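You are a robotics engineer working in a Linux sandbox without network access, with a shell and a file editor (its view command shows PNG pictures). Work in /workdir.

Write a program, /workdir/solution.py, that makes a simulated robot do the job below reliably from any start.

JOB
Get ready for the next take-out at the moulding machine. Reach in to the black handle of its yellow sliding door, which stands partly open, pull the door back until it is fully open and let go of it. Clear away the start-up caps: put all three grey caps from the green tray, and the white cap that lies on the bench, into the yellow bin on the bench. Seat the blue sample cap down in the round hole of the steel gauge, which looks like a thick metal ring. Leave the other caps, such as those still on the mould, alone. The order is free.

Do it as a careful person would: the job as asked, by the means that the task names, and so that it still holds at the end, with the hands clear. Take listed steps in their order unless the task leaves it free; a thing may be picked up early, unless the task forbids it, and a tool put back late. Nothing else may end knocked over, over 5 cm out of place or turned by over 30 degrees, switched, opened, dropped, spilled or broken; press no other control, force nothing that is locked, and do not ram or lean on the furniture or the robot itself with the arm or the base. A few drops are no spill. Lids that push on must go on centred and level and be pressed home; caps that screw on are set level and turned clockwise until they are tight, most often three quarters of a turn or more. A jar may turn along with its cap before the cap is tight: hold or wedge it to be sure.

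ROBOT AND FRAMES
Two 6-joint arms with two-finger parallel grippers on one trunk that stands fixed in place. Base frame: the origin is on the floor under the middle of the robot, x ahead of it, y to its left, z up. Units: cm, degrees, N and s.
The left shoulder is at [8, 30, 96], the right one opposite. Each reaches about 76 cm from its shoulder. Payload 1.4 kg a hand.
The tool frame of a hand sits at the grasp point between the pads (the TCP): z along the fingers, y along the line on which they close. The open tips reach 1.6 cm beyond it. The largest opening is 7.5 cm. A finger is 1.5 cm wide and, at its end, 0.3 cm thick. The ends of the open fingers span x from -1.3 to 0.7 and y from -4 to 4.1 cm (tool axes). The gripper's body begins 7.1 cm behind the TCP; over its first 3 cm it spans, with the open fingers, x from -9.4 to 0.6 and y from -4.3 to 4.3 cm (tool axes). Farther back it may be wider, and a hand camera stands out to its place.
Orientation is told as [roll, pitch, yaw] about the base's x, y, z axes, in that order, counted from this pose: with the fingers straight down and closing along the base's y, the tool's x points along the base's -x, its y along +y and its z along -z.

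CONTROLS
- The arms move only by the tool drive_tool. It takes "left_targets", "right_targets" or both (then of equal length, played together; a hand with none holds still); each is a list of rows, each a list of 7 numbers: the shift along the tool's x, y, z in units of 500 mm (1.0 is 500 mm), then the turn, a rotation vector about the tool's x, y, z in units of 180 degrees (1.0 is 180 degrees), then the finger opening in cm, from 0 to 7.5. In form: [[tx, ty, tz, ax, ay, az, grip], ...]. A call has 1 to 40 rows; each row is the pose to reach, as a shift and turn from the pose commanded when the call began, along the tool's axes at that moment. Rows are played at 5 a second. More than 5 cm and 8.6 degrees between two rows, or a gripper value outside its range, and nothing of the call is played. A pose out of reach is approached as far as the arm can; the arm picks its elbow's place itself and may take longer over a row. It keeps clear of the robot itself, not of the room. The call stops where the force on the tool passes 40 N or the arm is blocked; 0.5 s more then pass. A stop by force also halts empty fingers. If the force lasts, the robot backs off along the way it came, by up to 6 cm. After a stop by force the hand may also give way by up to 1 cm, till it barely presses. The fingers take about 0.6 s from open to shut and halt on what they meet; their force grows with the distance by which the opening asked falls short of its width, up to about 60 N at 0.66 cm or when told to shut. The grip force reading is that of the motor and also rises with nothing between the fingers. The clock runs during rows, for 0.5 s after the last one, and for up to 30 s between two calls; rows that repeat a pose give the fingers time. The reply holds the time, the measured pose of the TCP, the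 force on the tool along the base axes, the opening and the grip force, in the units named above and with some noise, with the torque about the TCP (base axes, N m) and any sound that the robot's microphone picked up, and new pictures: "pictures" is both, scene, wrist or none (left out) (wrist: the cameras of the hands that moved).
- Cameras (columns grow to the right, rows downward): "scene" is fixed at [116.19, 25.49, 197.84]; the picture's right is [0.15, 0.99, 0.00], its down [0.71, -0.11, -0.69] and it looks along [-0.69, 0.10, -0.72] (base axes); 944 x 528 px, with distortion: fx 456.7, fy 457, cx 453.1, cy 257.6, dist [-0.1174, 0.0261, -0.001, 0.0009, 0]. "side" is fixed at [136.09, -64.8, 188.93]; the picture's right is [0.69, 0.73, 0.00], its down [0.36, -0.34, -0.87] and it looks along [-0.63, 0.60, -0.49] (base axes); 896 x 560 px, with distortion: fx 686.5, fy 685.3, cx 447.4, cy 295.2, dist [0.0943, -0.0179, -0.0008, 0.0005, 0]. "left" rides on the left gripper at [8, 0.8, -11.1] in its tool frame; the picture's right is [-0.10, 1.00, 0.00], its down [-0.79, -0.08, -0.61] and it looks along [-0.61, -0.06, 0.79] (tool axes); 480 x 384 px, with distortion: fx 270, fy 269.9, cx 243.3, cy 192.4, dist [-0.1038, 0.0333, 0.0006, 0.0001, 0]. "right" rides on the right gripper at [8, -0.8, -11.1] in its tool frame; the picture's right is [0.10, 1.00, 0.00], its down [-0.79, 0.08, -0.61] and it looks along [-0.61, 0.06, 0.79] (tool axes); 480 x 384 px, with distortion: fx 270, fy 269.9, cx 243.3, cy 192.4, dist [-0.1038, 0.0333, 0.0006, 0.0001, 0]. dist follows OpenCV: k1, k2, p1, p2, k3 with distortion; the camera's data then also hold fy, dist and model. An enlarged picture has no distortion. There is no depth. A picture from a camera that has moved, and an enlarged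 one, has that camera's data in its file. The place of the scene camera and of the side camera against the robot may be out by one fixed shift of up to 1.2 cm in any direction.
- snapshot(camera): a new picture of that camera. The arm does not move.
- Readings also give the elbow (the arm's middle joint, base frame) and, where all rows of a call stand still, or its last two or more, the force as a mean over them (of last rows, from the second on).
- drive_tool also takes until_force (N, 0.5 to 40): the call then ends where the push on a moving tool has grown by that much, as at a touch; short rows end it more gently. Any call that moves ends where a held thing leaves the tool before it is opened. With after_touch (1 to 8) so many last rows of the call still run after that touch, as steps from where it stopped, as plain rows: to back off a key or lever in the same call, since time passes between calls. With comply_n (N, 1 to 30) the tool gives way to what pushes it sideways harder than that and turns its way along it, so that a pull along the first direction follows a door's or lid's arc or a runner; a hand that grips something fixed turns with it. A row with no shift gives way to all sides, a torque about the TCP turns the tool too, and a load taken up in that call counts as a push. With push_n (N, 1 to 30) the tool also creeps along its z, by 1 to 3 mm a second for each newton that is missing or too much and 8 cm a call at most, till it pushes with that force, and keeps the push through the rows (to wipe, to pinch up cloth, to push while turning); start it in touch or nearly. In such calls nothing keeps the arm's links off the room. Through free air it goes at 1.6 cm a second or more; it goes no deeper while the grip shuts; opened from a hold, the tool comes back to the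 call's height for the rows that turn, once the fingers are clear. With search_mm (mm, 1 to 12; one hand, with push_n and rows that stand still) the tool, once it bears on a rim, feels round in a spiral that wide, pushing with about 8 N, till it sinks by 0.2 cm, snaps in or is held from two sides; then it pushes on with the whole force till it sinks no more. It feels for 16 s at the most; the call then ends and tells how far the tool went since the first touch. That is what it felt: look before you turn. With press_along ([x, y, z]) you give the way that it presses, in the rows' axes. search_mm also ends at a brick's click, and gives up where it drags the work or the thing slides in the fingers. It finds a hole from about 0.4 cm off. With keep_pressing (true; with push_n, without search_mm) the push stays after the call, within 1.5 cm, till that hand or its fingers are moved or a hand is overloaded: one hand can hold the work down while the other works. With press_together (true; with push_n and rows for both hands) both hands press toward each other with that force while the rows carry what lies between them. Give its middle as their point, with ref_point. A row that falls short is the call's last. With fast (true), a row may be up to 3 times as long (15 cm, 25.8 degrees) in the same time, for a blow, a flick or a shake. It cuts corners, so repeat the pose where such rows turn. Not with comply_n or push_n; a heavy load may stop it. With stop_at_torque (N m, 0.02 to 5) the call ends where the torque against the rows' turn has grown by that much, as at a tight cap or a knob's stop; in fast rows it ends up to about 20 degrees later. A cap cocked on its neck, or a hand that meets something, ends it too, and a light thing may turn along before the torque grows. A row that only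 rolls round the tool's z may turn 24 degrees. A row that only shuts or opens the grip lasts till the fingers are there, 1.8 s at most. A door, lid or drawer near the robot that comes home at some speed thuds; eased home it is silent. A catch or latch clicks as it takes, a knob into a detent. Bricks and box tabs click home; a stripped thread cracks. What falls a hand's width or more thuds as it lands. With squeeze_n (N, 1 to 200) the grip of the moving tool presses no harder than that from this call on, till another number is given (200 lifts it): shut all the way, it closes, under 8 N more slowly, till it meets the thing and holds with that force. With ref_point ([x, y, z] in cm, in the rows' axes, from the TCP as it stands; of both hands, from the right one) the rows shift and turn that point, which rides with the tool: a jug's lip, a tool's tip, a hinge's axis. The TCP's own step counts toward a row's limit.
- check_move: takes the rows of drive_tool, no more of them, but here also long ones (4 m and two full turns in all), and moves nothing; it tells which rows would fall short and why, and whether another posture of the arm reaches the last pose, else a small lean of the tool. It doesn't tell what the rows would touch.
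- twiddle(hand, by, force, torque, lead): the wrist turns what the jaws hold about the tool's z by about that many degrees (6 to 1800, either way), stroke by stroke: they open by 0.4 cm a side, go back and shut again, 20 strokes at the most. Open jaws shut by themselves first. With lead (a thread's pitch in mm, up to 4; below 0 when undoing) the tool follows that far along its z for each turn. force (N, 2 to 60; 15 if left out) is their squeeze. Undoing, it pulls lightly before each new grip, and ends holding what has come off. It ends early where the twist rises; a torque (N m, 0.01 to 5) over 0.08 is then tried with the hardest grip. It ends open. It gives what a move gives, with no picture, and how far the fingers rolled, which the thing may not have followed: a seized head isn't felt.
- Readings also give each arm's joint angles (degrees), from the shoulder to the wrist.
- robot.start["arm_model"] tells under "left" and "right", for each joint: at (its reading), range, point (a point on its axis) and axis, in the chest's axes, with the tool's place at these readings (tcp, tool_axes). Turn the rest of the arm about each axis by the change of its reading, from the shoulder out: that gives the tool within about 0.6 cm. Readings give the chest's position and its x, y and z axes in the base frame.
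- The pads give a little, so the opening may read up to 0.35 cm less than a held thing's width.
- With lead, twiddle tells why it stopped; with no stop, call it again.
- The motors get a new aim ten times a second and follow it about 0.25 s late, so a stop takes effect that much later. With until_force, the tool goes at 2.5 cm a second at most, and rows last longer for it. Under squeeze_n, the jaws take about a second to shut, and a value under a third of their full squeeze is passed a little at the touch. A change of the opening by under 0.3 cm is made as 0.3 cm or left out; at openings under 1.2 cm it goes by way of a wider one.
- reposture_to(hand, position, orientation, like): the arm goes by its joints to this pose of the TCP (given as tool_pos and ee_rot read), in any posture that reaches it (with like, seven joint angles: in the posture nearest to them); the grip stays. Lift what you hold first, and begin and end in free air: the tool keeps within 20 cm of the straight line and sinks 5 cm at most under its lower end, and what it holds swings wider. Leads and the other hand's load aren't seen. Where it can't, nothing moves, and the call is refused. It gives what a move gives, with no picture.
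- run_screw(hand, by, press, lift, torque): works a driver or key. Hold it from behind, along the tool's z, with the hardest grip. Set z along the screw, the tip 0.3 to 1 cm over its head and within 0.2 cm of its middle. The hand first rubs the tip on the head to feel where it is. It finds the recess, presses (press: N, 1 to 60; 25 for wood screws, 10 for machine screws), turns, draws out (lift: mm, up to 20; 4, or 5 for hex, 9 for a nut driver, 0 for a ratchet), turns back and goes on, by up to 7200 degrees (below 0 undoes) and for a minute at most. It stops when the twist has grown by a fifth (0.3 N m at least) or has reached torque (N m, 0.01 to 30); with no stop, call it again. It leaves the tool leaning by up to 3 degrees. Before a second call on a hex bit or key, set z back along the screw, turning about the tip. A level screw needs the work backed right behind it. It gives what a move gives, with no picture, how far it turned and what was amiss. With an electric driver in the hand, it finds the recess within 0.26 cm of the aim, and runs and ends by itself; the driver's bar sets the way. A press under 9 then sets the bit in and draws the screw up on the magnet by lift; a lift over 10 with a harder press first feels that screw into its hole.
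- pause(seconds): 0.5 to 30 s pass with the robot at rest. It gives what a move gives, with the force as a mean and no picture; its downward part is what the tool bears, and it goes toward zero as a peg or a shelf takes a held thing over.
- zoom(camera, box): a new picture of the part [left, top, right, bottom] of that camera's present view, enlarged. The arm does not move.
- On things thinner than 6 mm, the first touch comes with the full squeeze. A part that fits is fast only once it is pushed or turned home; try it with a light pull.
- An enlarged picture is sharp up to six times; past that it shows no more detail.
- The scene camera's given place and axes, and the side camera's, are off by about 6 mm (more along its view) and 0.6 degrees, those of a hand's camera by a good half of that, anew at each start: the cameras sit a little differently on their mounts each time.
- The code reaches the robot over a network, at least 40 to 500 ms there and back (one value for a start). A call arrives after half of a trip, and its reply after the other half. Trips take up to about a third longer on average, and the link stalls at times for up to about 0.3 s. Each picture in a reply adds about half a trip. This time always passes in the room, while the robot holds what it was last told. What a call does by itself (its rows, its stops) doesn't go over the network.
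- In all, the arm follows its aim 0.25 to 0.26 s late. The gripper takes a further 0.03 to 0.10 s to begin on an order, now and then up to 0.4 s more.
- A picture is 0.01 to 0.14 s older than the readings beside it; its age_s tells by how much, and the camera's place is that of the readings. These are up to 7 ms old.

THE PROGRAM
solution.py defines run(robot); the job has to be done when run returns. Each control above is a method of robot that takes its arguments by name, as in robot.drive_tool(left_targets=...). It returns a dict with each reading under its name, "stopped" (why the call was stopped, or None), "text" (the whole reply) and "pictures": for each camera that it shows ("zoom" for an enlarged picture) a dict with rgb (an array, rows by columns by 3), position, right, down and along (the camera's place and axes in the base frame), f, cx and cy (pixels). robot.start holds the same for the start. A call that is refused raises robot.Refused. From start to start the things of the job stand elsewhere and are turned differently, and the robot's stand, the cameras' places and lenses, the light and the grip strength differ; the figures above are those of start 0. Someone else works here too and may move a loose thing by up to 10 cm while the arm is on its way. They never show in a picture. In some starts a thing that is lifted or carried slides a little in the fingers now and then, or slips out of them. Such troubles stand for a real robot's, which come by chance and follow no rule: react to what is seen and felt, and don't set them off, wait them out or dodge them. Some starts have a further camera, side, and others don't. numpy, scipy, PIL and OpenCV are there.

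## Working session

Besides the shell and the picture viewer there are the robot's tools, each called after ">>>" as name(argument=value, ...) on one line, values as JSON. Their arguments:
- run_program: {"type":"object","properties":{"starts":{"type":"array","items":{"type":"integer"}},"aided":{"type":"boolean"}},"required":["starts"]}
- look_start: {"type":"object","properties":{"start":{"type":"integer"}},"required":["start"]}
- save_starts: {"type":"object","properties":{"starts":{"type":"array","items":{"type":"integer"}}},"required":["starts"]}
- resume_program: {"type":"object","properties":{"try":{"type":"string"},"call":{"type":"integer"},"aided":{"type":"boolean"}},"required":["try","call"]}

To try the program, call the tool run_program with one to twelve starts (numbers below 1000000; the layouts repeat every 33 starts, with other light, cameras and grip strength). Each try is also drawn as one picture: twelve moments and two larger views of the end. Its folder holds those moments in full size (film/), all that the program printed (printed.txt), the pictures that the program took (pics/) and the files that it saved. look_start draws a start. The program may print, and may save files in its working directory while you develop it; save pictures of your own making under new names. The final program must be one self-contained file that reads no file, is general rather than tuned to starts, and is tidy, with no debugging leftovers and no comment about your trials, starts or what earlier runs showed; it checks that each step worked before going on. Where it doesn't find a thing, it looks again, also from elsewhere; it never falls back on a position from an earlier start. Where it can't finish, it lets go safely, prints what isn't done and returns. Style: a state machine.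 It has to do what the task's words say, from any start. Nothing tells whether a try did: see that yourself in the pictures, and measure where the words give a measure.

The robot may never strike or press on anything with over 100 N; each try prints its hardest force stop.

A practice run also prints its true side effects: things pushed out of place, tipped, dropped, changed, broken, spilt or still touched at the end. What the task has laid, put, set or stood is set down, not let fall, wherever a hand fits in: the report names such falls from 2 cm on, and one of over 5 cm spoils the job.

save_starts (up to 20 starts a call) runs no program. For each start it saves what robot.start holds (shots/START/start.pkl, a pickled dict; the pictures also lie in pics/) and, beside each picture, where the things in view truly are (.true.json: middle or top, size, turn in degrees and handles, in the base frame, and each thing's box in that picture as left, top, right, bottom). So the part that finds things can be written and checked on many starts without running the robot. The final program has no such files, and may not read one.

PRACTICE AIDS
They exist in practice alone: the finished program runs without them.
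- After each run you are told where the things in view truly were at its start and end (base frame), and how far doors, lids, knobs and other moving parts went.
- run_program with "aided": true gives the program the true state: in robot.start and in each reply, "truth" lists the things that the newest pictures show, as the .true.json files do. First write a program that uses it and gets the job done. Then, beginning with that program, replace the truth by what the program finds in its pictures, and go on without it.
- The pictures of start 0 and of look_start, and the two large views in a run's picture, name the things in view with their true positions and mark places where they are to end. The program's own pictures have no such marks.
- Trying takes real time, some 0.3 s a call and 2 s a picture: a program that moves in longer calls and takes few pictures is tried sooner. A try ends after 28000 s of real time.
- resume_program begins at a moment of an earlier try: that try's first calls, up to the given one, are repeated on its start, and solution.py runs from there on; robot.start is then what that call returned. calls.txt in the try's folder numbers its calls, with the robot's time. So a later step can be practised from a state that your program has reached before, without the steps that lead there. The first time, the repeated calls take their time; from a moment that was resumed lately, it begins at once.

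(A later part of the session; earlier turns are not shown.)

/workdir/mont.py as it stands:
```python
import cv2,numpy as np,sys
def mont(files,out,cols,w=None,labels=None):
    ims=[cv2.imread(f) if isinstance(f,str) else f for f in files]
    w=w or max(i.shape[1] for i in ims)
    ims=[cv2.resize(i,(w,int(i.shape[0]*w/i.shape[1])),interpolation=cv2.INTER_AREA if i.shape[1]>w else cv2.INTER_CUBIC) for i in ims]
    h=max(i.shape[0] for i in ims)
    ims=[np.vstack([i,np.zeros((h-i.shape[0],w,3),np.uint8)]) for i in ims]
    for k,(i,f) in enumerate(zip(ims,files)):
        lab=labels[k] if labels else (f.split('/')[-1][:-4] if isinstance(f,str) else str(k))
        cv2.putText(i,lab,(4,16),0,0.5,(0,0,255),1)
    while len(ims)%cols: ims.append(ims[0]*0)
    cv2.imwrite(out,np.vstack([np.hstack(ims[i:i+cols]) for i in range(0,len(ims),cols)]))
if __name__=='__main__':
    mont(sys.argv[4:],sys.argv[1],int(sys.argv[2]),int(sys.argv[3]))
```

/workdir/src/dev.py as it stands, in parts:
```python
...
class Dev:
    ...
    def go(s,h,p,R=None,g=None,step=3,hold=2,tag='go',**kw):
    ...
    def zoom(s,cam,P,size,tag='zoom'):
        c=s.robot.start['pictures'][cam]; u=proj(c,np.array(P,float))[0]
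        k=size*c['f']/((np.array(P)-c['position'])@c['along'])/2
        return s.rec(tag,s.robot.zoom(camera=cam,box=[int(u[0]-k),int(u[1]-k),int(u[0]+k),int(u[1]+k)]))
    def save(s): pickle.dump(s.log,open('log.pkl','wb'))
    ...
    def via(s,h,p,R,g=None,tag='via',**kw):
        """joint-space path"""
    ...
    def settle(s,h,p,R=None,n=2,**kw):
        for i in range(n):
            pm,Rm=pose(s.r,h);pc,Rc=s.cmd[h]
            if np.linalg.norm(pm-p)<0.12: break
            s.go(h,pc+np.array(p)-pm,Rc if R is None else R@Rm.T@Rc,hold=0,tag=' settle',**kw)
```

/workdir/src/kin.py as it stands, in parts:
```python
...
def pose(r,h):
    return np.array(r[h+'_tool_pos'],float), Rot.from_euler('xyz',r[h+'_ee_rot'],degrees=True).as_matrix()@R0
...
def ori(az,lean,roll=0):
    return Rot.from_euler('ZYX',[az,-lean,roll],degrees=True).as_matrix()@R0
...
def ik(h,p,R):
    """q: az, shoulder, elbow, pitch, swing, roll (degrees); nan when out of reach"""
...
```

>>> run_program(starts=[0], aided=true)

```text
start 0: the program ran to its end; ended at 48 s after 27 calls; force stops 0; side effects: none; picture: runs/005_start0/film.png
truly, at the start (base frame, cm): yellow safety door middle [6.4, 70.6, 151.0], slid to 50.0 (shut 0.0, open 82.0); ribbed cap middle [47.0, 26.9, 75.7], turned 0.0 degrees; yellow regrind bin middle [62.6, -1.3, 79.0], turned 0.0 degrees; ribbed cap middle [53.5, 27.2, 75.7], turned 40.0 degrees; ribbed cap middle [47.2, 20.4, 75.7], turned 80.0 degrees; ribbed cap middle [46.0, 38.0, 75.3], turned 68.0 degrees; bore of the cup gauge top [59.0, 40.4, 74.4], turned 0.0 degrees; ribbed cap middle [33.7, 10.9, 75.3], turned 164.0 degrees; green cap tray middle [57.0, 21.4, 75.7], turned 0.0 degrees; cup gauge middle [59.0, 40.4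, 75.0], turned 0.0 degrees; left bench drawer middle [65.0, 8.3, 61.6], slid to 0.0 (shut 0.0, open 36.0)
truly, at the end (base frame, cm): yellow safety door middle [-25.6, 70.6, 151.0], slid to 82.0 (shut 0.0, open 82.0); ribbed cap middle [47.0, 26.9, 75.7], turned 0.0 degrees; yellow regrind bin middle [62.6, -1.3, 79.0], turned 0.0 degrees; ribbed cap middle [53.5, 27.2, 75.7], turned 40.0 degrees; ribbed cap middle [47.2, 20.4, 75.7], turned 80.0 degrees; ribbed cap middle [46.0, 38.0, 75.3], turned 68.0 degrees; bore of the cup gauge top [59.0, 40.4, 74.4], turned 0.0 degrees; ribbed cap middle [33.7, 10.9, 75.3], turned 164.0 degrees; green cap tray middle [57.0, 21.4, 75.7], turned 0.0 degrees; cup gauge middle [59.0, 40.4, 75.0], turned 0.0 degrees; left bench drawer middle [65.0, 8.3, 61.6], slid to 0.0 (shut 0.0, open 36.0)
truly, parts that move: yellow safety door slides from 0 (shut) to 820 (open) mm: 500 at the start, 500 to 820 on the way, 820 at the end; left bench drawer slides from 0 (shut) to 360 (open) mm: 0 at the start, 0 to 0 on the way, 0 at the end
9 35.9  
pull t 15.4 cmd [ 48.2  65.3 122.2] err [ 2.91 -0.59  0.29] [ 2.47 -1.71 -6.1 ] F [13.3, 8.8, 3.5] None gap 3.19 35.4  
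pull t 16.9 cmd [ 46.2  65.3 122.2] err [ 3.   -0.61  0.27] [ 2.28 -1.62 -6.1 ] F [14.0, 9.0, 2.8] None gap 3.19 35.3  
pull t 18.3 cmd [ 44.2  65.3 122.2] err [ 2.99 -0.63  0.28] [ 2.22 -1.53 -6.2 ] F [13.6, 8.6, 3.1] None gap 3.19 35.7  
pull t 19.7 cmd [ 42.2  65.3 122.2] err [ 3.06 -0.64  0.28] [ 2.15 -1.47 -6.3 ] F [14.2, 10.4, 3.3] None gap 3.19 35.4  
pull t 21.1 cmd [ 40.2  65.3 122.2] err [ 3.12 -0.64  0.29] [ 2.07 -1.4  -6.6 ] F [13.7, 9.0, 1.6] None gap 3.19 35.0  
pull t 22.5 cmd [ 38.2  65.3 122.2] err [ 3.17 -0.68  0.27] [ 2.02 -1.31 -6.7 ] F [13.5, 9.6, 3.4] None gap 3.19 34.8  
pull t 23.9 cmd [ 36.2  65.3 122.2] err [ 3.2  -0.68  0.27] [ 1.77 -1.14 -6.8 ] F [13.1, 8.1, 2.6] None gap 3.19 34.2  
pull t 25.3 cmd [ 34.2  65.3 122.2] err [ 3.22 -0.68  0.26] [ 1.79 -1.1  -7.1 ] F [13.0, 8.4, 3.2] None gap 3.16 33.8  
pull t 26.7 cmd [ 32.2  65.3 122.2] err [ 3.28 -0.72  0.27] [ 1.64 -0.95 -7.4 ] F [11.9, 8.3, 3.3] None gap 3.16 34.2  
pull t 28.1 cmd [ 30.2  65.3 122.2] err [ 3.2  -0.72  0.3 ] [ 1.57 -0.88 -7.5 ] F [11.7, 7.9, 3.0] None gap 3.16 34.0  
pull t 29.5 cmd [ 28.2  65.3 122.2] err [ 3.21 -0.75  0.29] [ 1.41 -0.77 -7.8 ] F [12.3, 7.7, 2.6] None gap 3.14 33.5  
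pull t 30.9 cmd [ 26.2  65.3 122.2] err [ 3.16 -0.76  0.3 ] [ 1.62 -0.8  -8.2 ] F [12.1, 7.9, 3.6] None gap 3.14 33.1  
pull t 32.3 cmd [ 24.2  65.3 122.2] err [ 3.2  -0.74  0.33] [ 1.52 -0.76 -8.2 ] F [12.1, 7.4, 2.7] None gap 3.14 32.4  
pull t 33.7 cmd [ 22.2  65.3 122.2] err [ 3.04 -0.77  0.34] [ 1.45 -0.68 -8.2 ] F [10.2, 7.2, 3.4] None gap 3.14 32.1  
pull t 35.1 cmd [ 20.2  65.3 122.2] err [ 2.97 -0.78  0.38] [ 1.37 -0.62 -8.3 ] F [12.2, 7.9, 3.2] None gap 3.14 32.4  
pull t 36.5 cmd [ 18.2  65.3 122.2] err [ 3.69 -0.83  0.42] [ 1.47 -0.64 -8.6 ] F [22.2, 10.4, 3.4] None gap 3.14 31.7  
end t 37.9 cmd [ 18.2  65.3 122.2] err [ 3.69 -0.82  0.42] [ 1.47 -0.64 -8.8 ] F [22.7, 9.7, 2.6] [22.78, 10.58, 3.25] gap 3.11 31.3  
ease t 39.4 cmd [ 20.2  65.3 122.2] err [ 1.95 -0.82  0.35] [ 1.2  -0.51 -7.  ] F [1.5, 4.5, 0.8] [1.28, 4.28, 0.74] gap 3.16 34.5  
open t 41.2 cmd [ 20.2  65.3 122.2] err [ 0.76 -0.27 -0.17] [-0.37 -0.15 -2.6 ] F [1.0, 0.6, -2.1] [1.24, 1.83, -0.81] gap 5.99 0.5  
out t 42.9 cmd [ 15.61  58.75 122.2 ] err [0.03 0.09 0.32] [ 0.59 -0.12  0.5 ] F [1.9, 1.5, 2.4] [1.36, 0.72, 3.23] gap 5.96 0.1  
via t 47.6 err [-0.11 -0.14  0.04]
```

```bash
cd /workdir; head -8 runs/005_start0/printed.txt; ls runs/005_start0/pics | head -50; python3 mont.py v/a.png 3 480 runs/005_start0/pics/*left.png
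```

```text
via t 4.0 err [ 0.23 -0.06 -0.2 ] 
pre t 5.7 cmd [ 49.61  58.75 122.2 ] err [-0.39 -0.13 -0.07] [0.  0.  0.4] F [-3.9, -2.1, -2.6] [-4.29, -2.48, -3.69] gap 5.99 0.0  
in t 8.0 cmd [ 54.2  65.3 122.2] err [-0.31 -0.12  0.34] [ 0.33 -0.37  0.3 ] F [-4.8, -2.9, -3.8] [-6.07, -4.12, -4.95] gap 5.99 0.0  
grip t 10.6 cmd [ 54.2  65.3 122.2] err [ 0.11 -0.48  0.27] [ 0.07 -0.07 -1.1 ] F [-0.6, -0.5, 0.7] [-2.05, -2.01, -1.2] gap 3.28 36.3  
pull t 12.1 cmd [ 52.2  65.3 122.2] err [ 1.9  -0.53  0.29] [ 2.1  -0.95 -3.7 ] F [12.9, 7.3, 5.7] None gap 3.22 33.2  
pull t 14.0 cmd [ 50.2  65.3 122.2] err [ 2.82 -0.58  0.28] [ 2.66 -1.78 -5.9 ] F [12.2, 8.7, 2.2] None gap 3.19 35.9  
pull t 15.4 cmd [ 48.2  65.3 122.2] err [ 2.91 -0.59  0.29] [ 2.47 -1.71 -6.1 ] F [13.3, 8.8, 3.5] None gap 3.19 35.4  
pull t 16.9 cmd [ 46.2  65.3 122.2] err [ 3.   -0.61  0.27] [ 2.28 -1.62 -6.1 ] F [14.0, 9.0, 2.8] None gap 3.19 35.3  
000_left.json
000_left.png
000_right.json
000_right.png
000_scene.json
000_scene.png
000_side.json
000_side.png
001_left.json
001_left.png
001_scene.json
001_scene.png
002_left.json
002_left.png
003_left.json
003_left.png
004_left.json
004_left.png
004_scene.json
004_scene.png
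027_left.json
027_left.png
027_scene.json
027_scene.png
029_left.json
029_left.png
030_left.json
030_left.png
030_scene.json
030_scene.png
031_left.json
031_left.png
031_scene.json
031_scene.png
```

View /workdir/v/a.png

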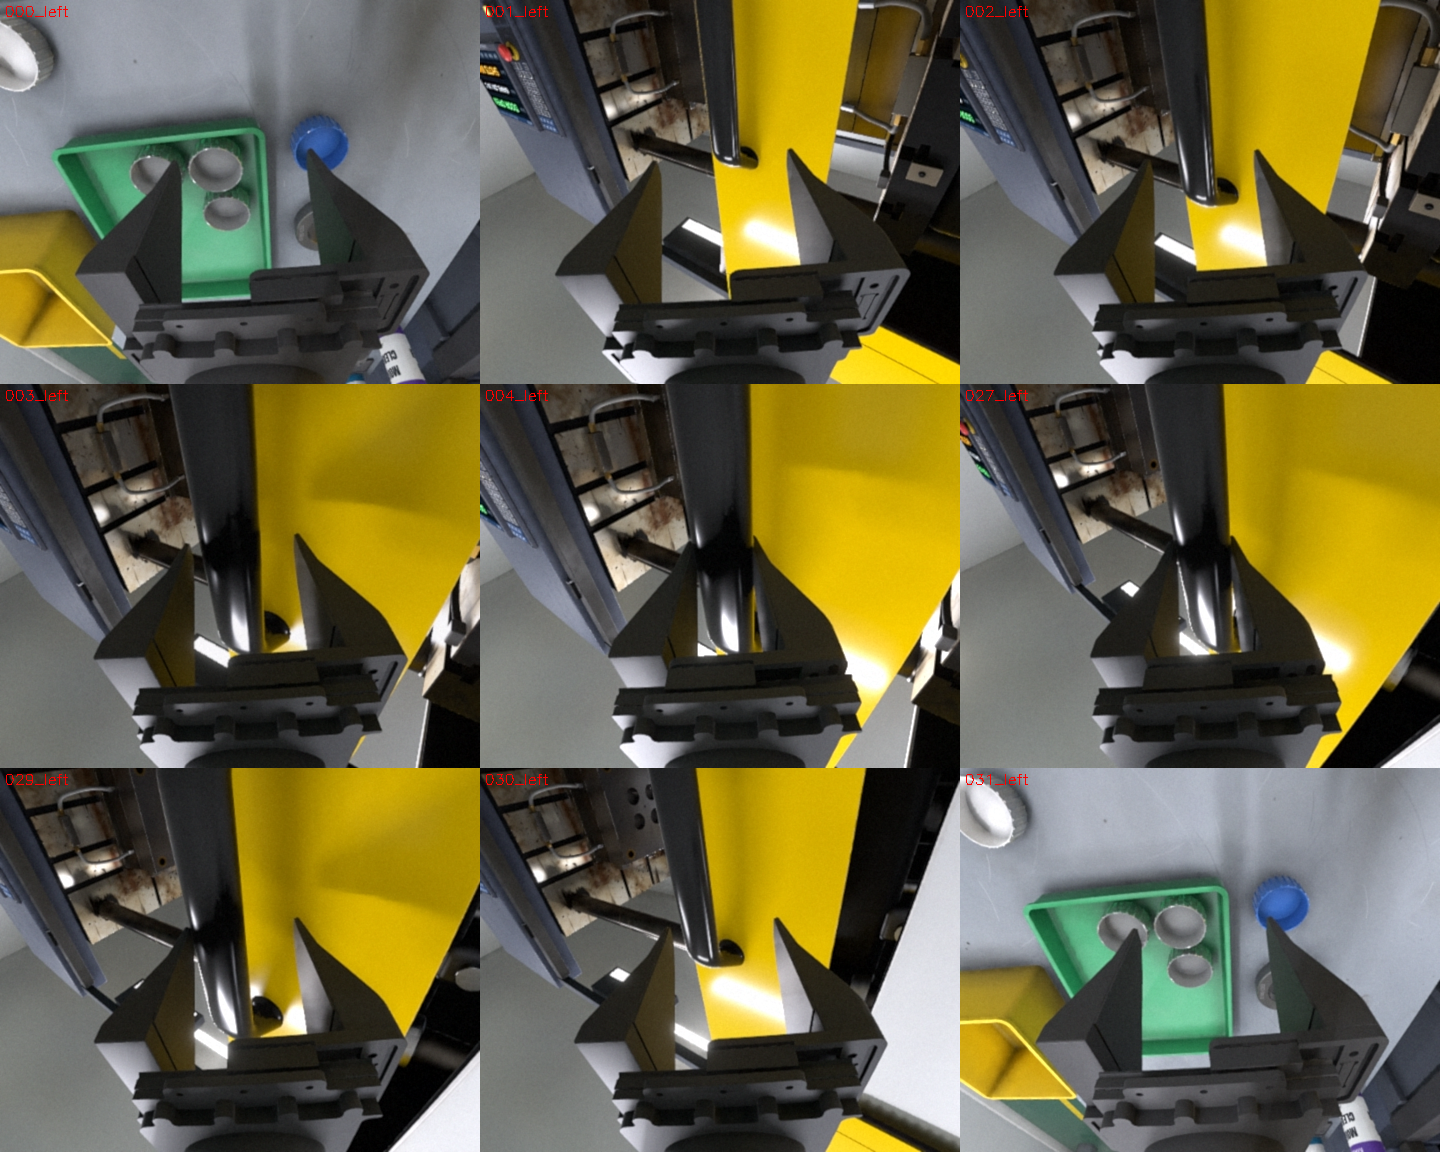

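```bash
cd /workdir; cat > solution.py <<'E'
import sys; sys.path.insert(0,'/workdir/src')
from dev import *
def caps(d): return [(t['centre'],t['tilt']) for t in d.truth if t['name']=='ribbed cap']
def run(robot):
    d=Dev(robot);h='left'
    # wall pinch on the cap at (47.2,20.4)
    C=np.array([47.2,20.4,77.0]);R=ori(-14,10);p=C-2.74*R[:,1]
    d.via(h,p+[0,0,5],R,g=3.5);d.settle(h,p+[0,0,5],R)
    d.go(h,d.cmd[h][0]-[0,0,5],step=1,pictures='wrist',tag='down');d.settle(h,p,R)
    d.go(h,d.cmd[h][0],g=0,hold=4,tag='pinch',pictures='wrist',squeeze_n=15)
    d.go(h,d.cmd[h][0]+[0,0,13],tag='lift',pictures='both');print(caps(d))
    d.zoom('side',p+[0,0,13],18)
    R=ori(-32,30);B=np.array([59,1,91.])
    d.via(h,B,R,pictures='both');print(caps(d))
    d.go(h,[59,1,79.5],step=1,until_force=8,tag='lower',pictures='both');print(caps(d))
    d.zoom('scene',B-[0,0,8],30)
    d.go(h,d.cmd[h][0],g=2.5,hold=3,tag='open')
    d.go(h,B,tag='up',pictures='both');print(caps(d))
    # blue cap from outside
    C=np.array([46.0,38.0,76.6]);R=ori(12,12);p=C+[0,0,0.6]
    d.via(h,p+[0,0,12],R,g=7.5);d.go(h,p+[0,0,4],tag='hover');d.settle(h,p+[0,0,4],R)
    d.go(h,d.cmd[h][0]-[0,0,4],step=1,tag='down');d.settle(h,p,R,pictures='wrist')
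    d.go(h,d.cmd[h][0],g=0,hold=4,tag='grip',pictures='both',squeeze_n=12);print(caps(d))
    d.go(h,d.cmd[h][0]+[0,0,5],tag='lift',pictures='both');print(caps(d))
    G=np.array([59,40.4,81.5])
    d.go(h,G,tag='over');d.settle(h,G,R);d.go(h,d.cmd[h][0],pictures='both',tag='look');print(caps(d))
    d.zoom('side',G-[0,0,3],18)
    d.save()
E
```

```text
(no output)
```

>>> run_program(starts=[0], aided=true)

```text
start 0: the program crashed; ended at 12 s after 8 calls; force stops 0; side effects: good cap is still touched; picture: runs/006_start0/film.png
truly, at the start (base frame, cm): yellow safety door middle [6.4, 70.6, 151.0], slid to 50.0 (shut 0.0, open 82.0); ribbed cap middle [47.0, 26.9, 75.7], turned 0.0 degrees; yellow regrind bin middle [62.6, -1.3, 79.0], turned 0.0 degrees; ribbed cap middle [53.5, 27.2, 75.7], turned 40.0 degrees; ribbed cap middle [47.2, 20.4, 75.7], turned 80.0 degrees; ribbed cap middle [46.0, 38.0, 75.3], turned 68.0 degrees; bore of the cup gauge top [59.0, 40.4, 74.4], turned 0.0 degrees; ribbed cap middle [33.7, 10.9, 75.3], turned 164.0 degrees; green cap tray middle [57.0, 21.4, 75.7], turned 0.0 degrees; cup gauge middle [59.0, 40.4, 75.0], turned 0.0 degrees; left bench drawer middle [65.0, 8.3, 61.6], slid to 0.0 (shut 0.0, open 36.0)
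truly, at the end (base frame, cm): yellow safety door middle [6.4, 70.6, 151.0], slid to 50.0 (shut 0.0, open 82.0); ribbed cap middle [46.9, 27.0, 75.7], turned 0.0 degrees; yellow regrind bin middle [62.6, -1.3, 79.0], turned 0.0 degrees; ribbed cap middle [53.4, 27.2, 75.7], turned 40.0 degrees; ribbed cap middle [45.8, 15.1, 87.6], turned 44.0 degrees; ribbed cap middle [46.0, 38.0, 75.3], turned 68.0 degrees; bore of the cup gauge top [59.0, 40.4, 74.4], turned 0.0 degrees; ribbed cap middle [33.7, 10.9, 75.3], turned 164.0 degrees; green cap tray middle [56.8, 21.4, 75.7], turned 0.0 degrees; cup gauge middle [59.0, 40.4, 75.0], turned 0.0 degrees; left bench drawer middle [65.0, 8.3, 61.6], slid to 0.0 (shut 0.0, open 36.0)
truly, parts that move: yellow safety door slides from 0 (shut) to 820 (open) mm: 500 at the start, 500 to 500 on the way, 500 at the end; left bench drawer slides from 0 (shut) to 360 (open) mm: 0 at the start, 0 to 0 on the way, 0 at the end
via t 1.8 err [-0.21  0.16  0.18] 
 settle t 2.6 cmd [46.74 17.58 81.82] err [-0.19  0.16  0.21] [-0.24  0.27 -0.05] F [-3.8, 2.2, 1.9] None gap 3.5 0.0  
down t 4.7 cmd [46.74 17.58 76.82] err [0.24 0.04 0.6 ] [-0.43 -0.51 -0.05] F [-0.4, 0.5, 2.2] [-0.12, 0.38, 2.07] gap 3.5 0.1  
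 settle t 5.5 cmd [46.3 17.7 76.4] err [ 0.38 -0.02  0.61] [-0.62 -0.88  0.03] F [2.2, 0.0, 1.3] None gap 3.5 0.0  
 settle t 6.4 cmd [46.16 17.77 76.39] err [ 0.28 -0.03  0.44] [-0.5  -0.8   0.05] F [-5.3, 2.6, 2.2] None gap 3.5 0.1  
pinch t 9.9 cmd [46.16 17.77 76.39] err [0.08 0.06 0.3 ] [-0.17 -0.27  0.08] F [-2.9, 0.7, 0.5] [-3.81, 1.26, 0.97] gap 0.34 19.5  
lift t 11.9 cmd [46.16 17.77 89.39] err [-0.14  0.14 -0.87] [0.22 0.87 0.1 ] F [0.0, 0.4, -2.5] [0.19, 0.46, -2.42] gap 0.36 19.3  
[([46.9, 27.0, 75.7], 0), ([53.4, 27.2, 75.7], 0), ([45.8, 15.1, 87.6], 3), ([46.0, 38.0, 75.3], 0), ([33.7, 10.9, 75.3], 0)]
  r = _umath_linalg.det(a, signature=signature)
Traceback (most recent call last):
  File "solution.py", line 14, in run
    d.via(h,B,R,pictures='both');print(caps(d))
    ~~~~~^^^^^^^^^^^^^^^^^^^^^^^
  File "/workdir/src/dev.py", line 40, in via
    rows=[list(Ra.T@(a-p0)/50)+list(Rot.from_matrix(Ra.T@b).as_rotvec(degrees=True)/180)+[s.g[h]] for a,b in W[1:]]
                                    ~~~~~~~~~~~~~~~^^^^^^^^
  File "scipy/spatial/transform/_rotation.pyx", line 1159, in scipy.spatial.transform._rotation.Rotation.from_matrix
numpy.linalg.LinAlgError: SVD did not converge
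```

```bash
cd /workdir; ls runs/006_start0/pics/*.png; python3 mont.py v/a.png 2 640 $(ls runs/006_start0/pics/*.png | grep -v '000_' | grep -v scene)
```

```text
runs/006_start0/pics/000_left.png
runs/006_start0/pics/000_right.png
runs/006_start0/pics/000_scene.png
runs/006_start0/pics/000_side.png
runs/006_start0/pics/003_left.png
runs/006_start0/pics/007_left.png
runs/006_start0/pics/008_left.png
runs/006_start0/pics/008_scene.png
runs/006_start0/pics/009_zoom.png
```

View /workdir/v/a.png

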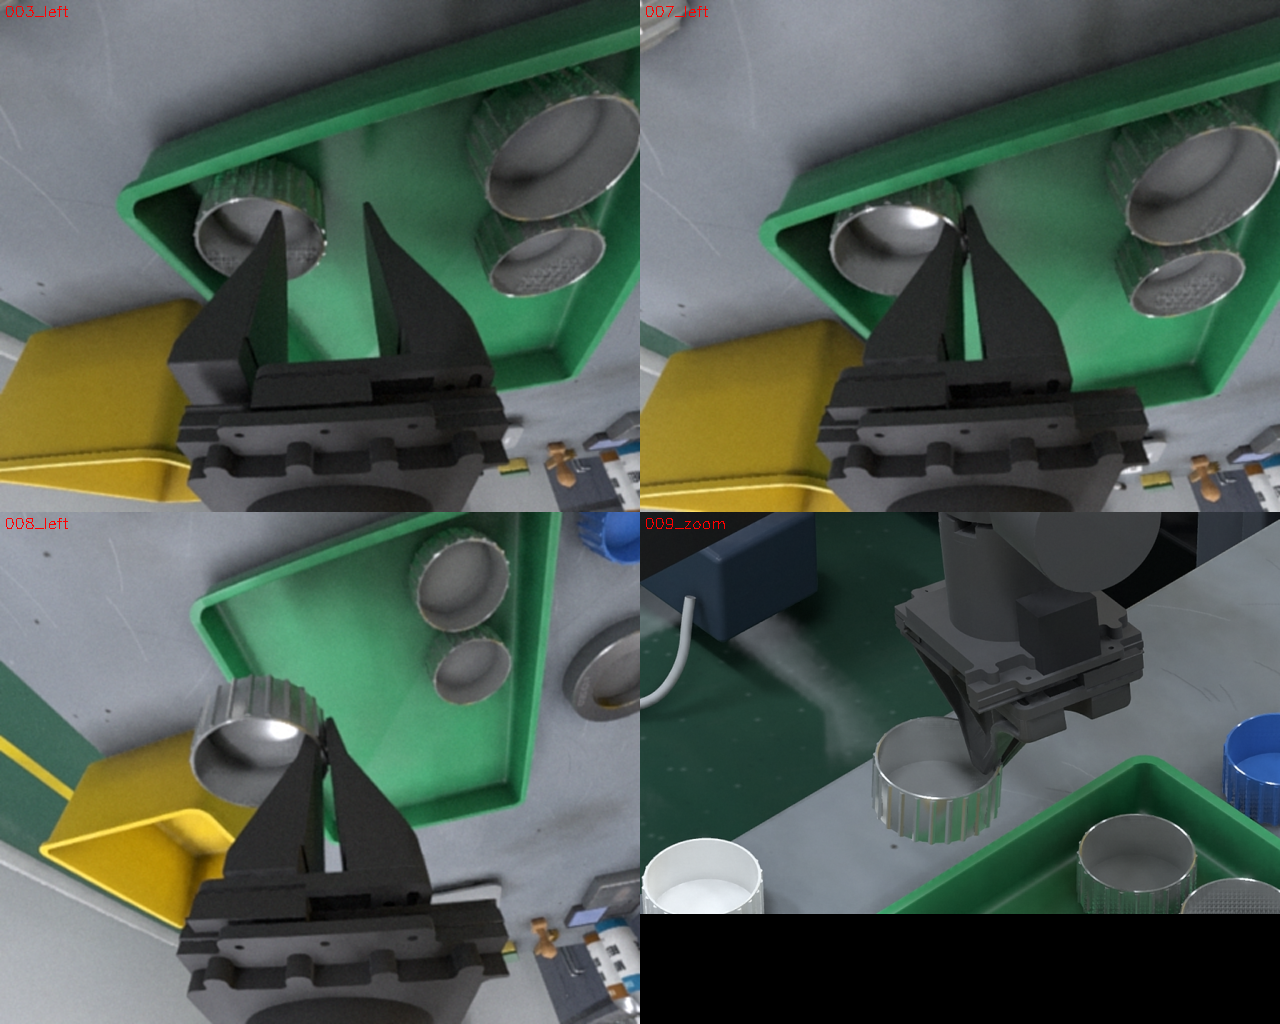

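```bash
cd /workdir; cat > solution.py <<'E'
import sys; sys.path.insert(0,'/workdir/src')
from dev import *
def caps(d): return [(t['centre'],t['tilt']) for t in d.truth if t['name']=='ribbed cap']
def run(robot):
    d=Dev(robot);h='left';d.g[h]=0
    d.robot.start['pictures']=pickle.load(open('/workdir/shots/0/start.pkl','rb'))['pictures']
    R=ori(-28,32);B=np.array([60,3,91.]);print(ik(h,B,R),ik(h,np.array([60,3,79.]),R))
    d.via(h,B,R,pictures='both');print(caps(d))
    d.go(h,[60,3,78.5],step=1,until_force=6,tag='lower',pictures='both');print(caps(d))
    d.zoom('scene',B-[0,0,8],30)
    d.go(h,d.cmd[h][0],g=2.5,hold=3,tag='open')
    d.go(h,B,tag='up',pictures='both');print(caps(d))
    # blue cap from outside
    C=np.array([46.0,38.0,76.6]);R=ori(12,12);p=C+[0,0,0.6]
    d.via(h,p+[0,0,12],R,g=7.5);d.go(h,p+[0,0,4],tag='hover');d.settle(h,p+[0,0,4],R)
    d.go(h,d.cmd[h][0]-[0,0,4],step=1,tag='down');d.settle(h,p,R,pictures='wrist')
    d.go(h,d.cmd[h][0],g=0,hold=4,tag='grip',pictures='both',squeeze_n=12);print(caps(d))
    d.go(h,d.cmd[h][0]+[0,0,5],tag='lift',pictures='both');print(caps(d))
    G=np.array([59,40.4,81.5]);R=ori(12,12);print(ik(h,G,R))
    d.go(h,G,tag='over');d.settle(h,G,R);d.go(h,d.cmd[h][0],pictures='both',tag='look');print(caps(d))
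    d.zoom('side',G-[0,0,3],18)
    d.save()
E
cat runs/006_start0/calls.txt
```

```text
1 1.8 s drive_tool
2 2.6 s drive_tool
3 4.7 s drive_tool
4 5.5 s drive_tool
5 6.4 s drive_tool
6 9.9 s drive_tool
7 11.9 s drive_tool
8 12.1 s zoom
```

>>> resume_program(try="006_start0", call=7, aided=true)

```text
start 0: the program crashed; ended at 12 s after 0 calls; force stops 0; side effects: good cap is still touched; picture: runs/007_start0/film.png
truly, at the start (base frame, cm): yellow safety door middle [6.4, 70.6, 151.0], slid to 50.0 (shut 0.0, open 82.0); ribbed cap middle [47.0, 26.9, 75.7], turned 0.0 degrees; yellow regrind bin middle [62.6, -1.3, 79.0], turned 0.0 degrees; ribbed cap middle [53.5, 27.2, 75.7], turned 40.0 degrees; ribbed cap middle [47.2, 20.4, 75.7], turned 80.0 degrees; ribbed cap middle [46.0, 38.0, 75.3], turned 68.0 degrees; bore of the cup gauge top [59.0, 40.4, 74.4], turned 0.0 degrees; ribbed cap middle [33.7, 10.9, 75.3], turned 164.0 degrees; green cap tray middle [57.0, 21.4, 75.7], turned 0.0 degrees; cup gauge middle [59.0, 40.4, 75.0], turned 0.0 degrees; left bench drawer middle [65.0, 8.3, 61.6], slid to 0.0 (shut 0.0, open 36.0)
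truly, at the end (base frame, cm): yellow safety door middle [6.4, 70.6, 151.0], slid to 50.0 (shut 0.0, open 82.0); ribbed cap middle [46.9, 27.0, 75.7], turned 0.0 degrees; yellow regrind bin middle [62.6, -1.3, 79.0], turned 0.0 degrees; ribbed cap middle [53.4, 27.2, 75.7], turned 40.0 degrees; ribbed cap middle [45.8, 15.1, 87.6], turned 44.0 degrees; ribbed cap middle [46.0, 38.0, 75.3], turned 68.0 degrees; bore of the cup gauge top [59.0, 40.4, 74.4], turned 0.0 degrees; ribbed cap middle [33.7, 10.9, 75.3], turned 164.0 degrees; green cap tray middle [56.8, 21.4, 75.7], turned 0.0 degrees; cup gauge middle [59.0, 40.4, 75.0], turned 0.0 degrees; left bench drawer middle [65.0, 8.3, 61.6], slid to 0.0 (shut 0.0, open 36.0)
truly, parts that move: yellow safety door slides from 0 (shut) to 820 (open) mm: 500 at the start, 500 to 500 on the way, 500 at the end; left bench drawer slides from 0 (shut) to 360 (open) mm: 0 at the start, 0 to 0 on the way, 0 at the end
[-26.43    nan    nan    nan  -0.83   1.33] [-26.43  68.1   45.09  34.81  -0.83   1.33]
  r = _umath_linalg.det(a, signature=signature)
Traceback (most recent call last):
  File "solution.py", line 8, in run
    d.via(h,B,R,pictures='both');print(caps(d))
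    ~~~~~^^^^^^^^^^^^^^^^^^^^^^^
  File "/workdir/src/dev.py", line 40, in via
    rows=[list(Ra.T@(a-p0)/50)+list(Rot.from_matrix(Ra.T@b).as_rotvec(degrees=True)/180)+[s.g[h]] for a,b in W[1:]]
                                    ~~~~~~~~~~~~~~~^^^^^^^^
  File "scipy/spatial/transform/_rotation.pyx", line 1159, in scipy.spatial.transform._rotation.Rotation.from_matrix
numpy.linalg.LinAlgError: SVD did not converge
```

```bash
cd /workdir; sed -i 's/R=ori(-28,32);B=np.array(\[60,3,91.\])/R=ori(-28,38);B=np.array([59,3,90.])/; s/d.go(h,\[60,3,78.5\]/d.go(h,[62,1,78.5]/' solution.py; python3 -c "
import sys; sys.path.insert(0,'src')
from kin import *
print(ik('left',np.array([59,3,90.]),ori(-28,38)),ik('left',np.array([62,1,78.5]),ori(-28,38)),ik('left',np.array([59,40.4,81.5]),ori(12,12)),ik('left',np.array([59,40.4,81.5]),ori(12,20)))"
```

```text
[-26.86685143  52.48182999  52.26124713  37.2623593   -0.69760768
   0.89297739] [-27.30285081  70.7868295   43.35040809  27.86482011  -0.42920132
   0.54937133] [11.11574233         nan         nan         nan  0.18384052 -0.86493749] [11.07529788 60.36518741 51.29905648 48.33815431  0.31625463 -0.86894458]
```

```bash
cd /workdir; sed -i 's/R=ori(12,12)/R=ori(12,20)/g' solution.py
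```

```text
(no output)
```

>>> resume_program(try="006_start0", call=7, aided=true)

```text
start 0: the program ran to its end; ended at 37 s after 17 calls; force stops 0; side effects: sample cap is still touched; good cap was dropped, not set down; ribbed cap was let fall 13 cm into its place; picture: runs/008_start0/film.png
truly, at the start (base frame, cm): yellow safety door middle [6.4, 70.6, 151.0], slid to 50.0 (shut 0.0, open 82.0); ribbed cap middle [47.0, 26.9, 75.7], turned 0.0 degrees; yellow regrind bin middle [62.6, -1.3, 79.0], turned 0.0 degrees; ribbed cap middle [53.5, 27.2, 75.7], turned 40.0 degrees; ribbed cap middle [47.2, 20.4, 75.7], turned 80.0 degrees; ribbed cap middle [46.0, 38.0, 75.3], turned 68.0 degrees; bore of the cup gauge top [59.0, 40.4, 74.4], turned 0.0 degrees; ribbed cap middle [33.7, 10.9, 75.3], turned 164.0 degrees; green cap tray middle [57.0, 21.4, 75.7], turned 0.0 degrees; cup gauge middle [59.0, 40.4, 75.0], turned 0.0 degrees; left bench drawer middle [65.0, 8.3, 61.6], slid to 0.0 (shut 0.0, open 36.0)
truly, at the end (base frame, cm): yellow safety door middle [6.4, 70.6, 151.0], slid to 50.0 (shut 0.0, open 82.0); ribbed cap middle [46.9, 27.0, 75.7], turned 0.0 degrees; yellow regrind bin middle [62.6, -1.3, 79.0], turned 0.0 degrees; ribbed cap middle [53.4, 27.2, 75.7], turned 40.0 degrees; ribbed cap middle [62.8, -2.0, 75.7], turned 28.0 degrees; ribbed cap middle [59.0, 40.3, 79.4], turned 68.0 degrees; bore of the cup gauge top [59.0, 40.4, 74.4], turned 0.0 degrees; ribbed cap middle [33.7, 10.9, 75.3], turned 164.0 degrees; cup gauge middle [59.0, 40.4, 75.0], turned 0.0 degrees; green cap tray middle [56.8, 21.4, 75.7], turned 0.0 degrees; left bench drawer middle [65.0, 8.3, 61.6], slid to 0.0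 (shut 0.0, open 36.0)
truly, parts that move: yellow safety door slides from 0 (shut) to 820 (open) mm: 500 at the start, 500 to 500 on the way, 500 at the end; left bench drawer slides from 0 (shut) to 360 (open) mm: 0 at the start, 0 to 0 on the way, 0 at the end
 commanded pose now lies on the row's line, as far along as the tool got ["stopped in row 1 (left hand): the force on the tool changed by as much as was asked; the commanded pose now lies on the row's line, as far along as the tool got"]
[([46.9, 27.0, 75.7], 0), ([53.4, 27.2, 75.7], 0), ([58.4, 0.4, 90.6], 28), ([46.0, 38.0, 75.3], 0), ([33.7, 10.9, 75.3], 0)]
open t 18.0 cmd [58.99  3.28 91.01] err [0.04 0.1  0.  ] [0.  0.  0.1] F [-0.3, 0.4, 0.2] [0.03, 0.03, -0.02] gap 2.46 0.1  ['heard: thud']
up t 19.2 cmd [59.  3. 90.] err [ 0.21 -0.11  0.89] [-0.54 -0.85 -0.26] F [0.2, 0.3, 0.7] [-0.34, 0.7, 0.98] gap 2.46 0.1  
[([46.9, 27.0, 75.7], 0), ([53.4, 27.2, 75.7], 0), ([62.8, -2.0, 75.7], 0), ([46.0, 38.0, 75.3], 0), ([33.7, 10.9, 75.3], 0)]
via t 22.3 err [ 0.64 -0.12 -0.33] 
hover t 23.9 cmd [46.  38.  81.2] err [ 0.64 -0.21  0.44] [-0.07 -1.04 -0.61] F [-0.6, 0.1, 2.1] [-0.44, 0.17, 1.82] gap 7.5 0.1  
 settle t 24.8 cmd [45.36 38.21 80.76] err [ 0.89 -0.36  0.47] [-0.29 -1.39 -0.91] F [1.5, 0.1, 1.0] None gap 7.5 0.0  
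 settle t 25.6 cmd [45.11 38.36 80.73] err [ 0.78 -0.47  0.29] [-0.42 -1.21 -1.04] F [5.2, 0.7, 1.6] None gap 7.5 0.0  
down t 27.4 cmd [45.11 38.36 76.73] err [ 0.84 -0.44  0.42] [-0.38 -1.41 -1.04] F [0.2, -0.8, 2.7] [-0.11, -0.27, 2.66] gap 7.5 0.1  
grip t 30.4 cmd [45.11 38.36 76.73] err [ 0.78 -0.44  0.32] [-0.4  -1.31 -0.74] F [0.8, -0.1, 1.9] [0.36, -0.18, 1.5] gap 5.63 13.2  
[([46.9, 27.0, 75.7], 0), ([53.4, 27.2, 75.7], 0), ([62.8, -2.0, 75.7], 0), ([46.0, 37.9, 75.3], 0), ([33.7, 10.9, 75.3], 0)]
lift t 31.9 cmd [45.11 38.36 81.73] err [ 0.28 -0.46 -0.65] [-0.7   0.06 -0.73] F [0.4, -0.3, -1.3] [0.36, -0.51, -2.6] gap 5.63 13.2  
[([46.9, 27.0, 75.7], 0), ([53.4, 27.2, 75.7], 0), ([62.8, -2.0, 75.7], 0), ([45.4, 37.9, 79.3], 1), ([33.7, 10.9, 75.3], 0)]
[11.08 60.37 51.3  48.34  0.32 -0.87]
over t 34.0 cmd [59.  40.4 81.5] err [ 0.6  -0.28  0.52] [-0.56 -1.04 -0.97] F [-8.6, -1.7, -0.6] [-9.48, -1.09, -0.19] gap 5.63 13.3  
 settle t 34.9 cmd [58.4  40.68 80.98] err [ 0.31 -0.42 -0.75] [-0.8   0.55 -0.74] F [12.7, 2.9, -1.1] None gap 5.63 13.6  
 settle t 35.8 cmd [58.69 40.82 82.25] err [ 0.23 -0.51 -0.95] [-0.71  0.67 -0.52] F [0.8, -0.1, -2.0] None gap 5.63 13.1  
look t 36.9 cmd [58.69 40.82 82.25] err [ 0.24 -0.5  -0.93] [-0.71  0.67 -0.52] F [4.4, 0.5, -1.8] [4.08, 0.28, -1.46] gap 5.63 13.3  
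[([46.9, 27.0, 75.7], 0), ([53.4, 27.2, 75.7], 0), ([62.8, -2.0, 75.7], 0), ([59.0, 40.3, 79.4], 0), ([33.7, 10.9, 75.3], 0)]
```

```bash
cd /workdir; ls runs/008_start0/pics/*.png | tr '\n' ' '; cat runs/008_start0/calls.txt | tail -3; python3 mont.py v/a.png 3 480 $(ls runs/008_start0/pics/*.png | grep -v '000_' | grep -v scene)
```

```text
runs/008_start0/pics/010_left.png runs/008_start0/pics/010_scene.png runs/008_start0/pics/011_left.png runs/008_start0/pics/011_scene.png runs/008_start0/pics/012_left.png runs/008_start0/pics/012_scene.png runs/008_start0/pics/013_zoom.png runs/008_start0/pics/015_left.png runs/008_start0/pics/015_scene.png runs/008_start0/pics/022_left.png runs/008_start0/pics/022_scene.png runs/008_start0/pics/023_left.png runs/008_start0/pics/023_scene.png runs/008_start0/pics/027_left.png runs/008_start0/pics/027_scene.png runs/008_start0/pics/028_zoom.png 22 35.8 s drive_tool
23 36.9 s drive_tool
24 37.1 s zoom
```

View /workdir/v/a.png

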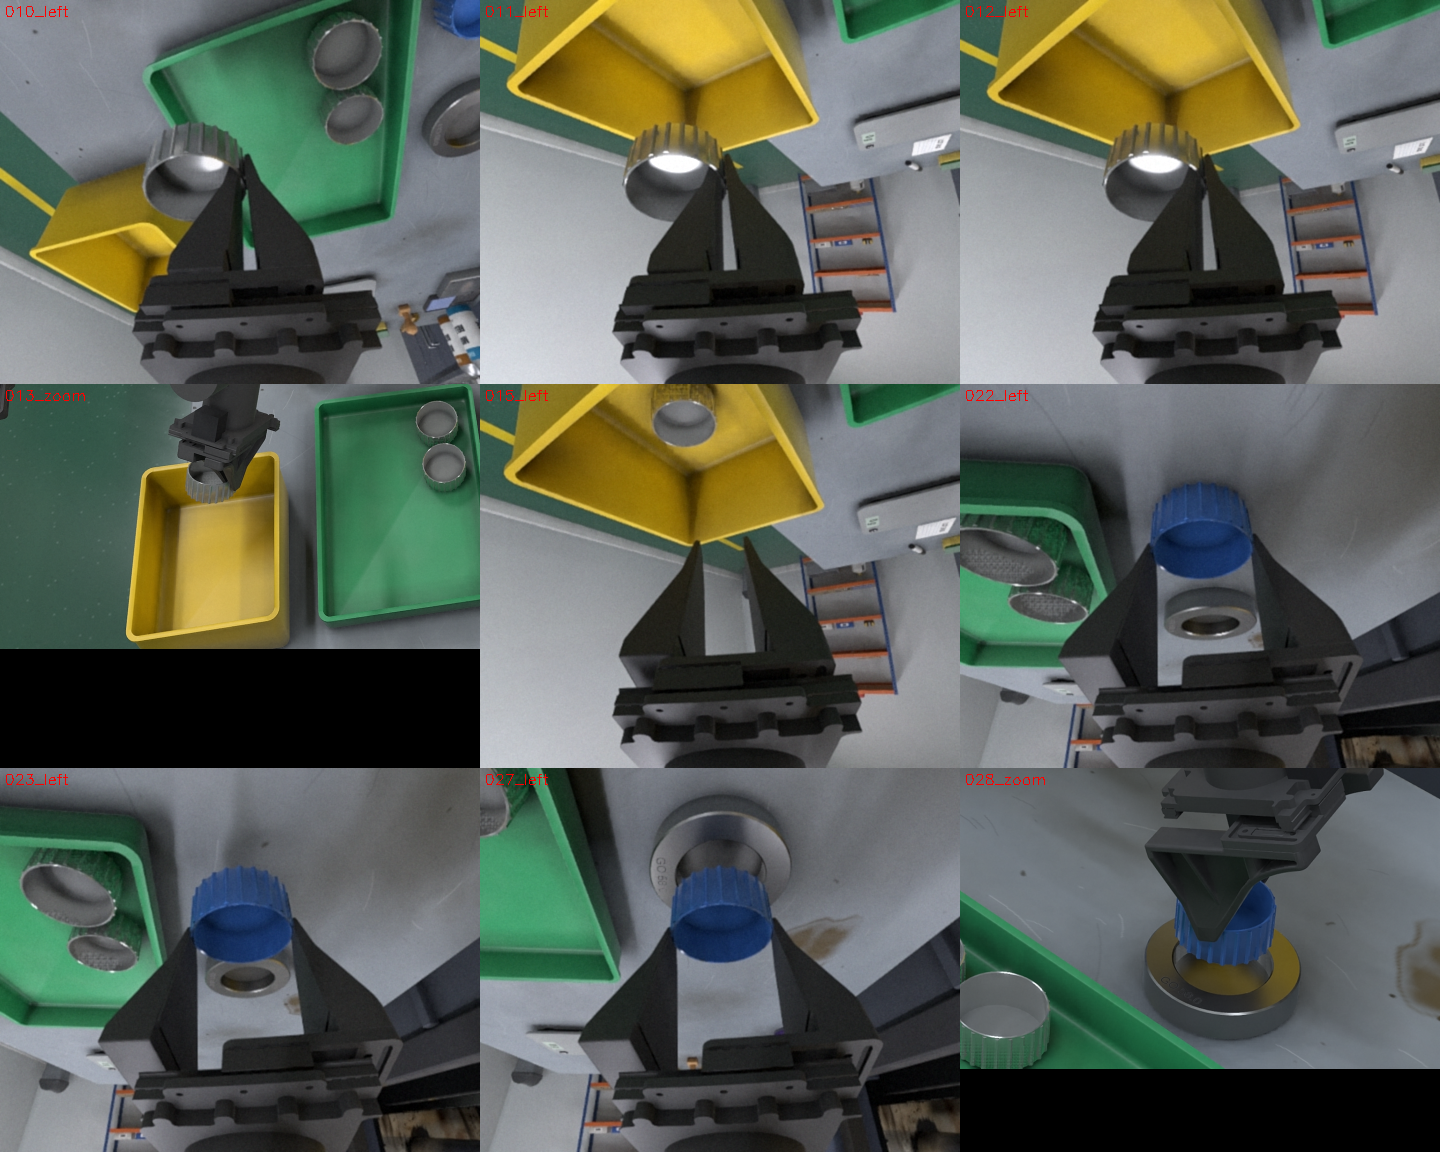

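```bash
cd /workdir; cat > t.py <<'E'
import sys,pickle; sys.path.insert(0,'src')
from kin import *
np.set_printoptions(precision=2,suppress=True,linewidth=170,sign=' ')
for run,sel in (('004_start0',slice(8,70)),):
    L=[l for l in pickle.load(open(f'runs/{run}/log.pkl','rb')) if l[1] is not None and 'left_tool_pos' in l[2] and l[0]!='align']
    prev=None
    for tag,c,r in L[:48]:
        qc=ik('left',*c);qm=ik('left',*pose(r,'left'))
        if prev is not None: print(tag[:5].ljust(5),'dcmd',' '.join('%6.2f'%v for v in qc-prev[0]),' lag',' '.join('%6.2f'%v for v in qc-qm))
        prev=(qc,qm)
E
python3 t.py
```

```text
view  dcmd  -5.39  12.36  -5.40  -6.96   0.00  -5.39  lag  -0.21   0.51  -0.37  -0.36  -0.18  -0.41
view  dcmd   0.62  -9.45  14.12 -12.91   5.68 -28.97  lag   0.07  -0.60   0.21  -0.22   0.34  -0.17
view  dcmd  -2.09   0.06  -0.05  -0.98  -9.60  57.19  lag  -0.15  -0.52   0.06  -0.04  -0.36   0.21
view  dcmd   6.86  -4.08  -7.19   0.48   3.91 -22.82  lag   0.06  -0.63  -0.60   0.22   0.54  -0.42
view  dcmd   9.87  18.88 -14.52   0.64   0.03  -0.13  lag   0.29   0.96  -0.77   0.31   0.00  -0.01
view  dcmd  -2.19  -7.72  13.86 -20.92  -3.87   6.79  lag  -0.12  -0.65  -0.03   0.02  -0.46   0.29
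view  dcmd  -7.68   0.08  -5.37  -4.93   3.83  -6.66  lag  -0.04  -0.43  -0.74  -0.04   0.44  -0.42
view  dcmd -10.97   5.77 -18.26  22.50   0.48  -0.84  lag   0.00   0.88  -0.84   0.46   0.39  -0.18
view  dcmd -12.43  -1.88  -5.09  11.97  -1.16   2.29  lag  -0.04  -0.53  -0.31   0.25  -0.32   0.23
view  dcmd  -5.76   9.82 -11.53  -8.30   0.19  -0.76  lag  -0.22   0.67  -0.35  -0.12   0.13  -0.18
view  dcmd  14.76 -19.56  27.58  16.98   0.38  -0.10  lag   0.14  -0.65   0.31   0.04   0.06   0.24
view  dcmd -15.37  -5.97  23.67  -7.70   0.10  -0.36  lag   0.04  -0.54   0.12  -0.18  -0.00   0.14
view  dcmd  24.39  14.05 -17.21   3.17   0.00  -5.61  lag   0.05   0.71  -0.60   0.38  -0.14  -0.25
small dcmd   0.01   0.23  -0.38   0.15   0.00   0.01  lag   0.05   0.64  -0.48   0.23  -0.14  -0.25
small dcmd   0.01   0.23  -0.38   0.15   0.00   0.01  lag   0.07   0.54  -0.34   0.19  -0.14  -0.23
small dcmd   0.01   0.23  -0.38   0.15   0.00   0.01  lag   0.09   0.56  -0.38   0.20  -0.14  -0.21
small dcmd   0.01   0.23  -0.38   0.16   0.00   0.01  lag   0.03   0.63  -0.44   0.20  -0.13  -0.27
small dcmd   0.01   0.23  -0.39   0.16   0.00   0.01  lag   0.08   0.65  -0.46   0.20  -0.14  -0.22
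small dcmd   0.01   0.23  -0.39   0.16   0.00   0.01  lag   0.05   0.73  -0.48   0.14  -0.13  -0.25
small dcmd  -0.01  -0.23   0.39  -0.16   0.00  -0.01  lag   0.08   0.57  -0.19   0.11  -0.14  -0.22
small dcmd  -0.01  -0.23   0.39  -0.16   0.00  -0.01  lag   0.08   0.32   0.25  -0.08  -0.14  -0.22
small dcmd  -0.01  -0.23   0.38  -0.16   0.00  -0.01  lag   0.07   0.11   0.58  -0.20  -0.14  -0.23
small dcmd  -0.01  -0.23   0.38  -0.15   0.00  -0.01  lag   0.00  -0.10   0.47  -0.28  -0.11  -0.30
small dcmd  -0.01  -0.23   0.38  -0.15   0.00  -0.01  lag   0.02  -0.27   0.35  -0.28  -0.08  -0.28
small dcmd  -0.01  -0.23   0.38  -0.15   0.00  -0.01  lag   0.01  -0.58   0.82  -0.55  -0.07  -0.29
small dcmd  -0.01  -0.23   0.38  -0.15   0.00  -0.01  lag   0.11  -0.67   0.62  -0.36  -0.06  -0.29
small dcmd  -0.01  -0.22   0.37  -0.15   0.00  -0.01  lag   0.02  -0.83   0.46  -0.34  -0.14  -0.28
small dcmd   0.01   0.22  -0.37   0.15   0.00   0.01  lag   0.03  -0.72   0.22  -0.32  -0.13  -0.27
small dcmd   0.01   0.23  -0.38   0.15   0.00   0.01  lag   0.06  -0.47  -0.19  -0.15  -0.13  -0.24
small dcmd   0.13  -0.02   0.04  -0.01   0.00   0.13  lag   0.11  -0.44  -0.20  -0.08  -0.14  -0.19
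small dcmd   0.13  -0.02   0.03  -0.01   0.00   0.13  lag   0.15  -0.47  -0.15  -0.10  -0.14  -0.05
small dcmd   0.13  -0.02   0.03  -0.01   0.00   0.13  lag   0.26  -0.48  -0.12  -0.11  -0.14   0.06
small dcmd   0.13  -0.02   0.03  -0.01   0.00   0.13  lag   0.33  -0.46  -0.12  -0.14  -0.14   0.23
small dcmd   0.13  -0.02   0.03  -0.01   0.00   0.13  lag   0.30  -0.52  -0.00  -0.20  -0.14   0.30
small dcmd   0.13  -0.02   0.03  -0.01   0.00   0.13  lag   0.24  -0.52  -0.04  -0.15  -0.14   0.34
small dcmd  -0.13   0.02  -0.03   0.01   0.00  -0.13  lag   0.17  -0.48  -0.08  -0.15  -0.14   0.17
small dcmd  -0.13   0.02  -0.03   0.01   0.00  -0.13  lag   0.08  -0.45  -0.16  -0.11  -0.14   0.08
small dcmd  -0.13   0.02  -0.03   0.01   0.00  -0.13  lag   0.04  -0.55   0.04  -0.20  -0.14  -0.06
small dcmd  -0.13   0.02  -0.03   0.01   0.00  -0.13  lag  -0.04  -0.52  -0.02  -0.18  -0.14  -0.14
small dcmd  -0.13   0.02  -0.03   0.01   0.00  -0.13  lag  -0.10  -0.43  -0.21  -0.07  -0.14  -0.20
small dcmd  -0.13   0.02  -0.04   0.01   0.00  -0.13  lag  -0.18  -0.42  -0.23  -0.06  -0.14  -0.28
small dcmd  -0.13   0.02  -0.04   0.01   0.00  -0.13  lag  -0.08  -0.37  -0.25  -0.10  -0.13  -0.18
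small dcmd  -0.13   0.02  -0.04   0.01   0.00  -0.13  lag  -0.16  -0.35  -0.27  -0.09  -0.13  -0.26
small dcmd   0.13  -0.02   0.04  -0.01   0.00   0.13  lag  -0.04  -0.37  -0.24  -0.10  -0.13  -0.14
small dcmd   0.13  -0.02   0.04  -0.01   0.00   0.13  lag   0.04  -0.40  -0.16  -0.15  -0.13  -0.06
small dcmd   0.00  -0.06  -0.13   0.19   0.00   0.00  lag   0.01  -0.44  -0.34   0.06  -0.13   0.01
small dcmd   0.00  -0.06  -0.13   0.19   0.00   0.00  lag   0.01  -0.56  -0.17   0.01  -0.13   0.01
```

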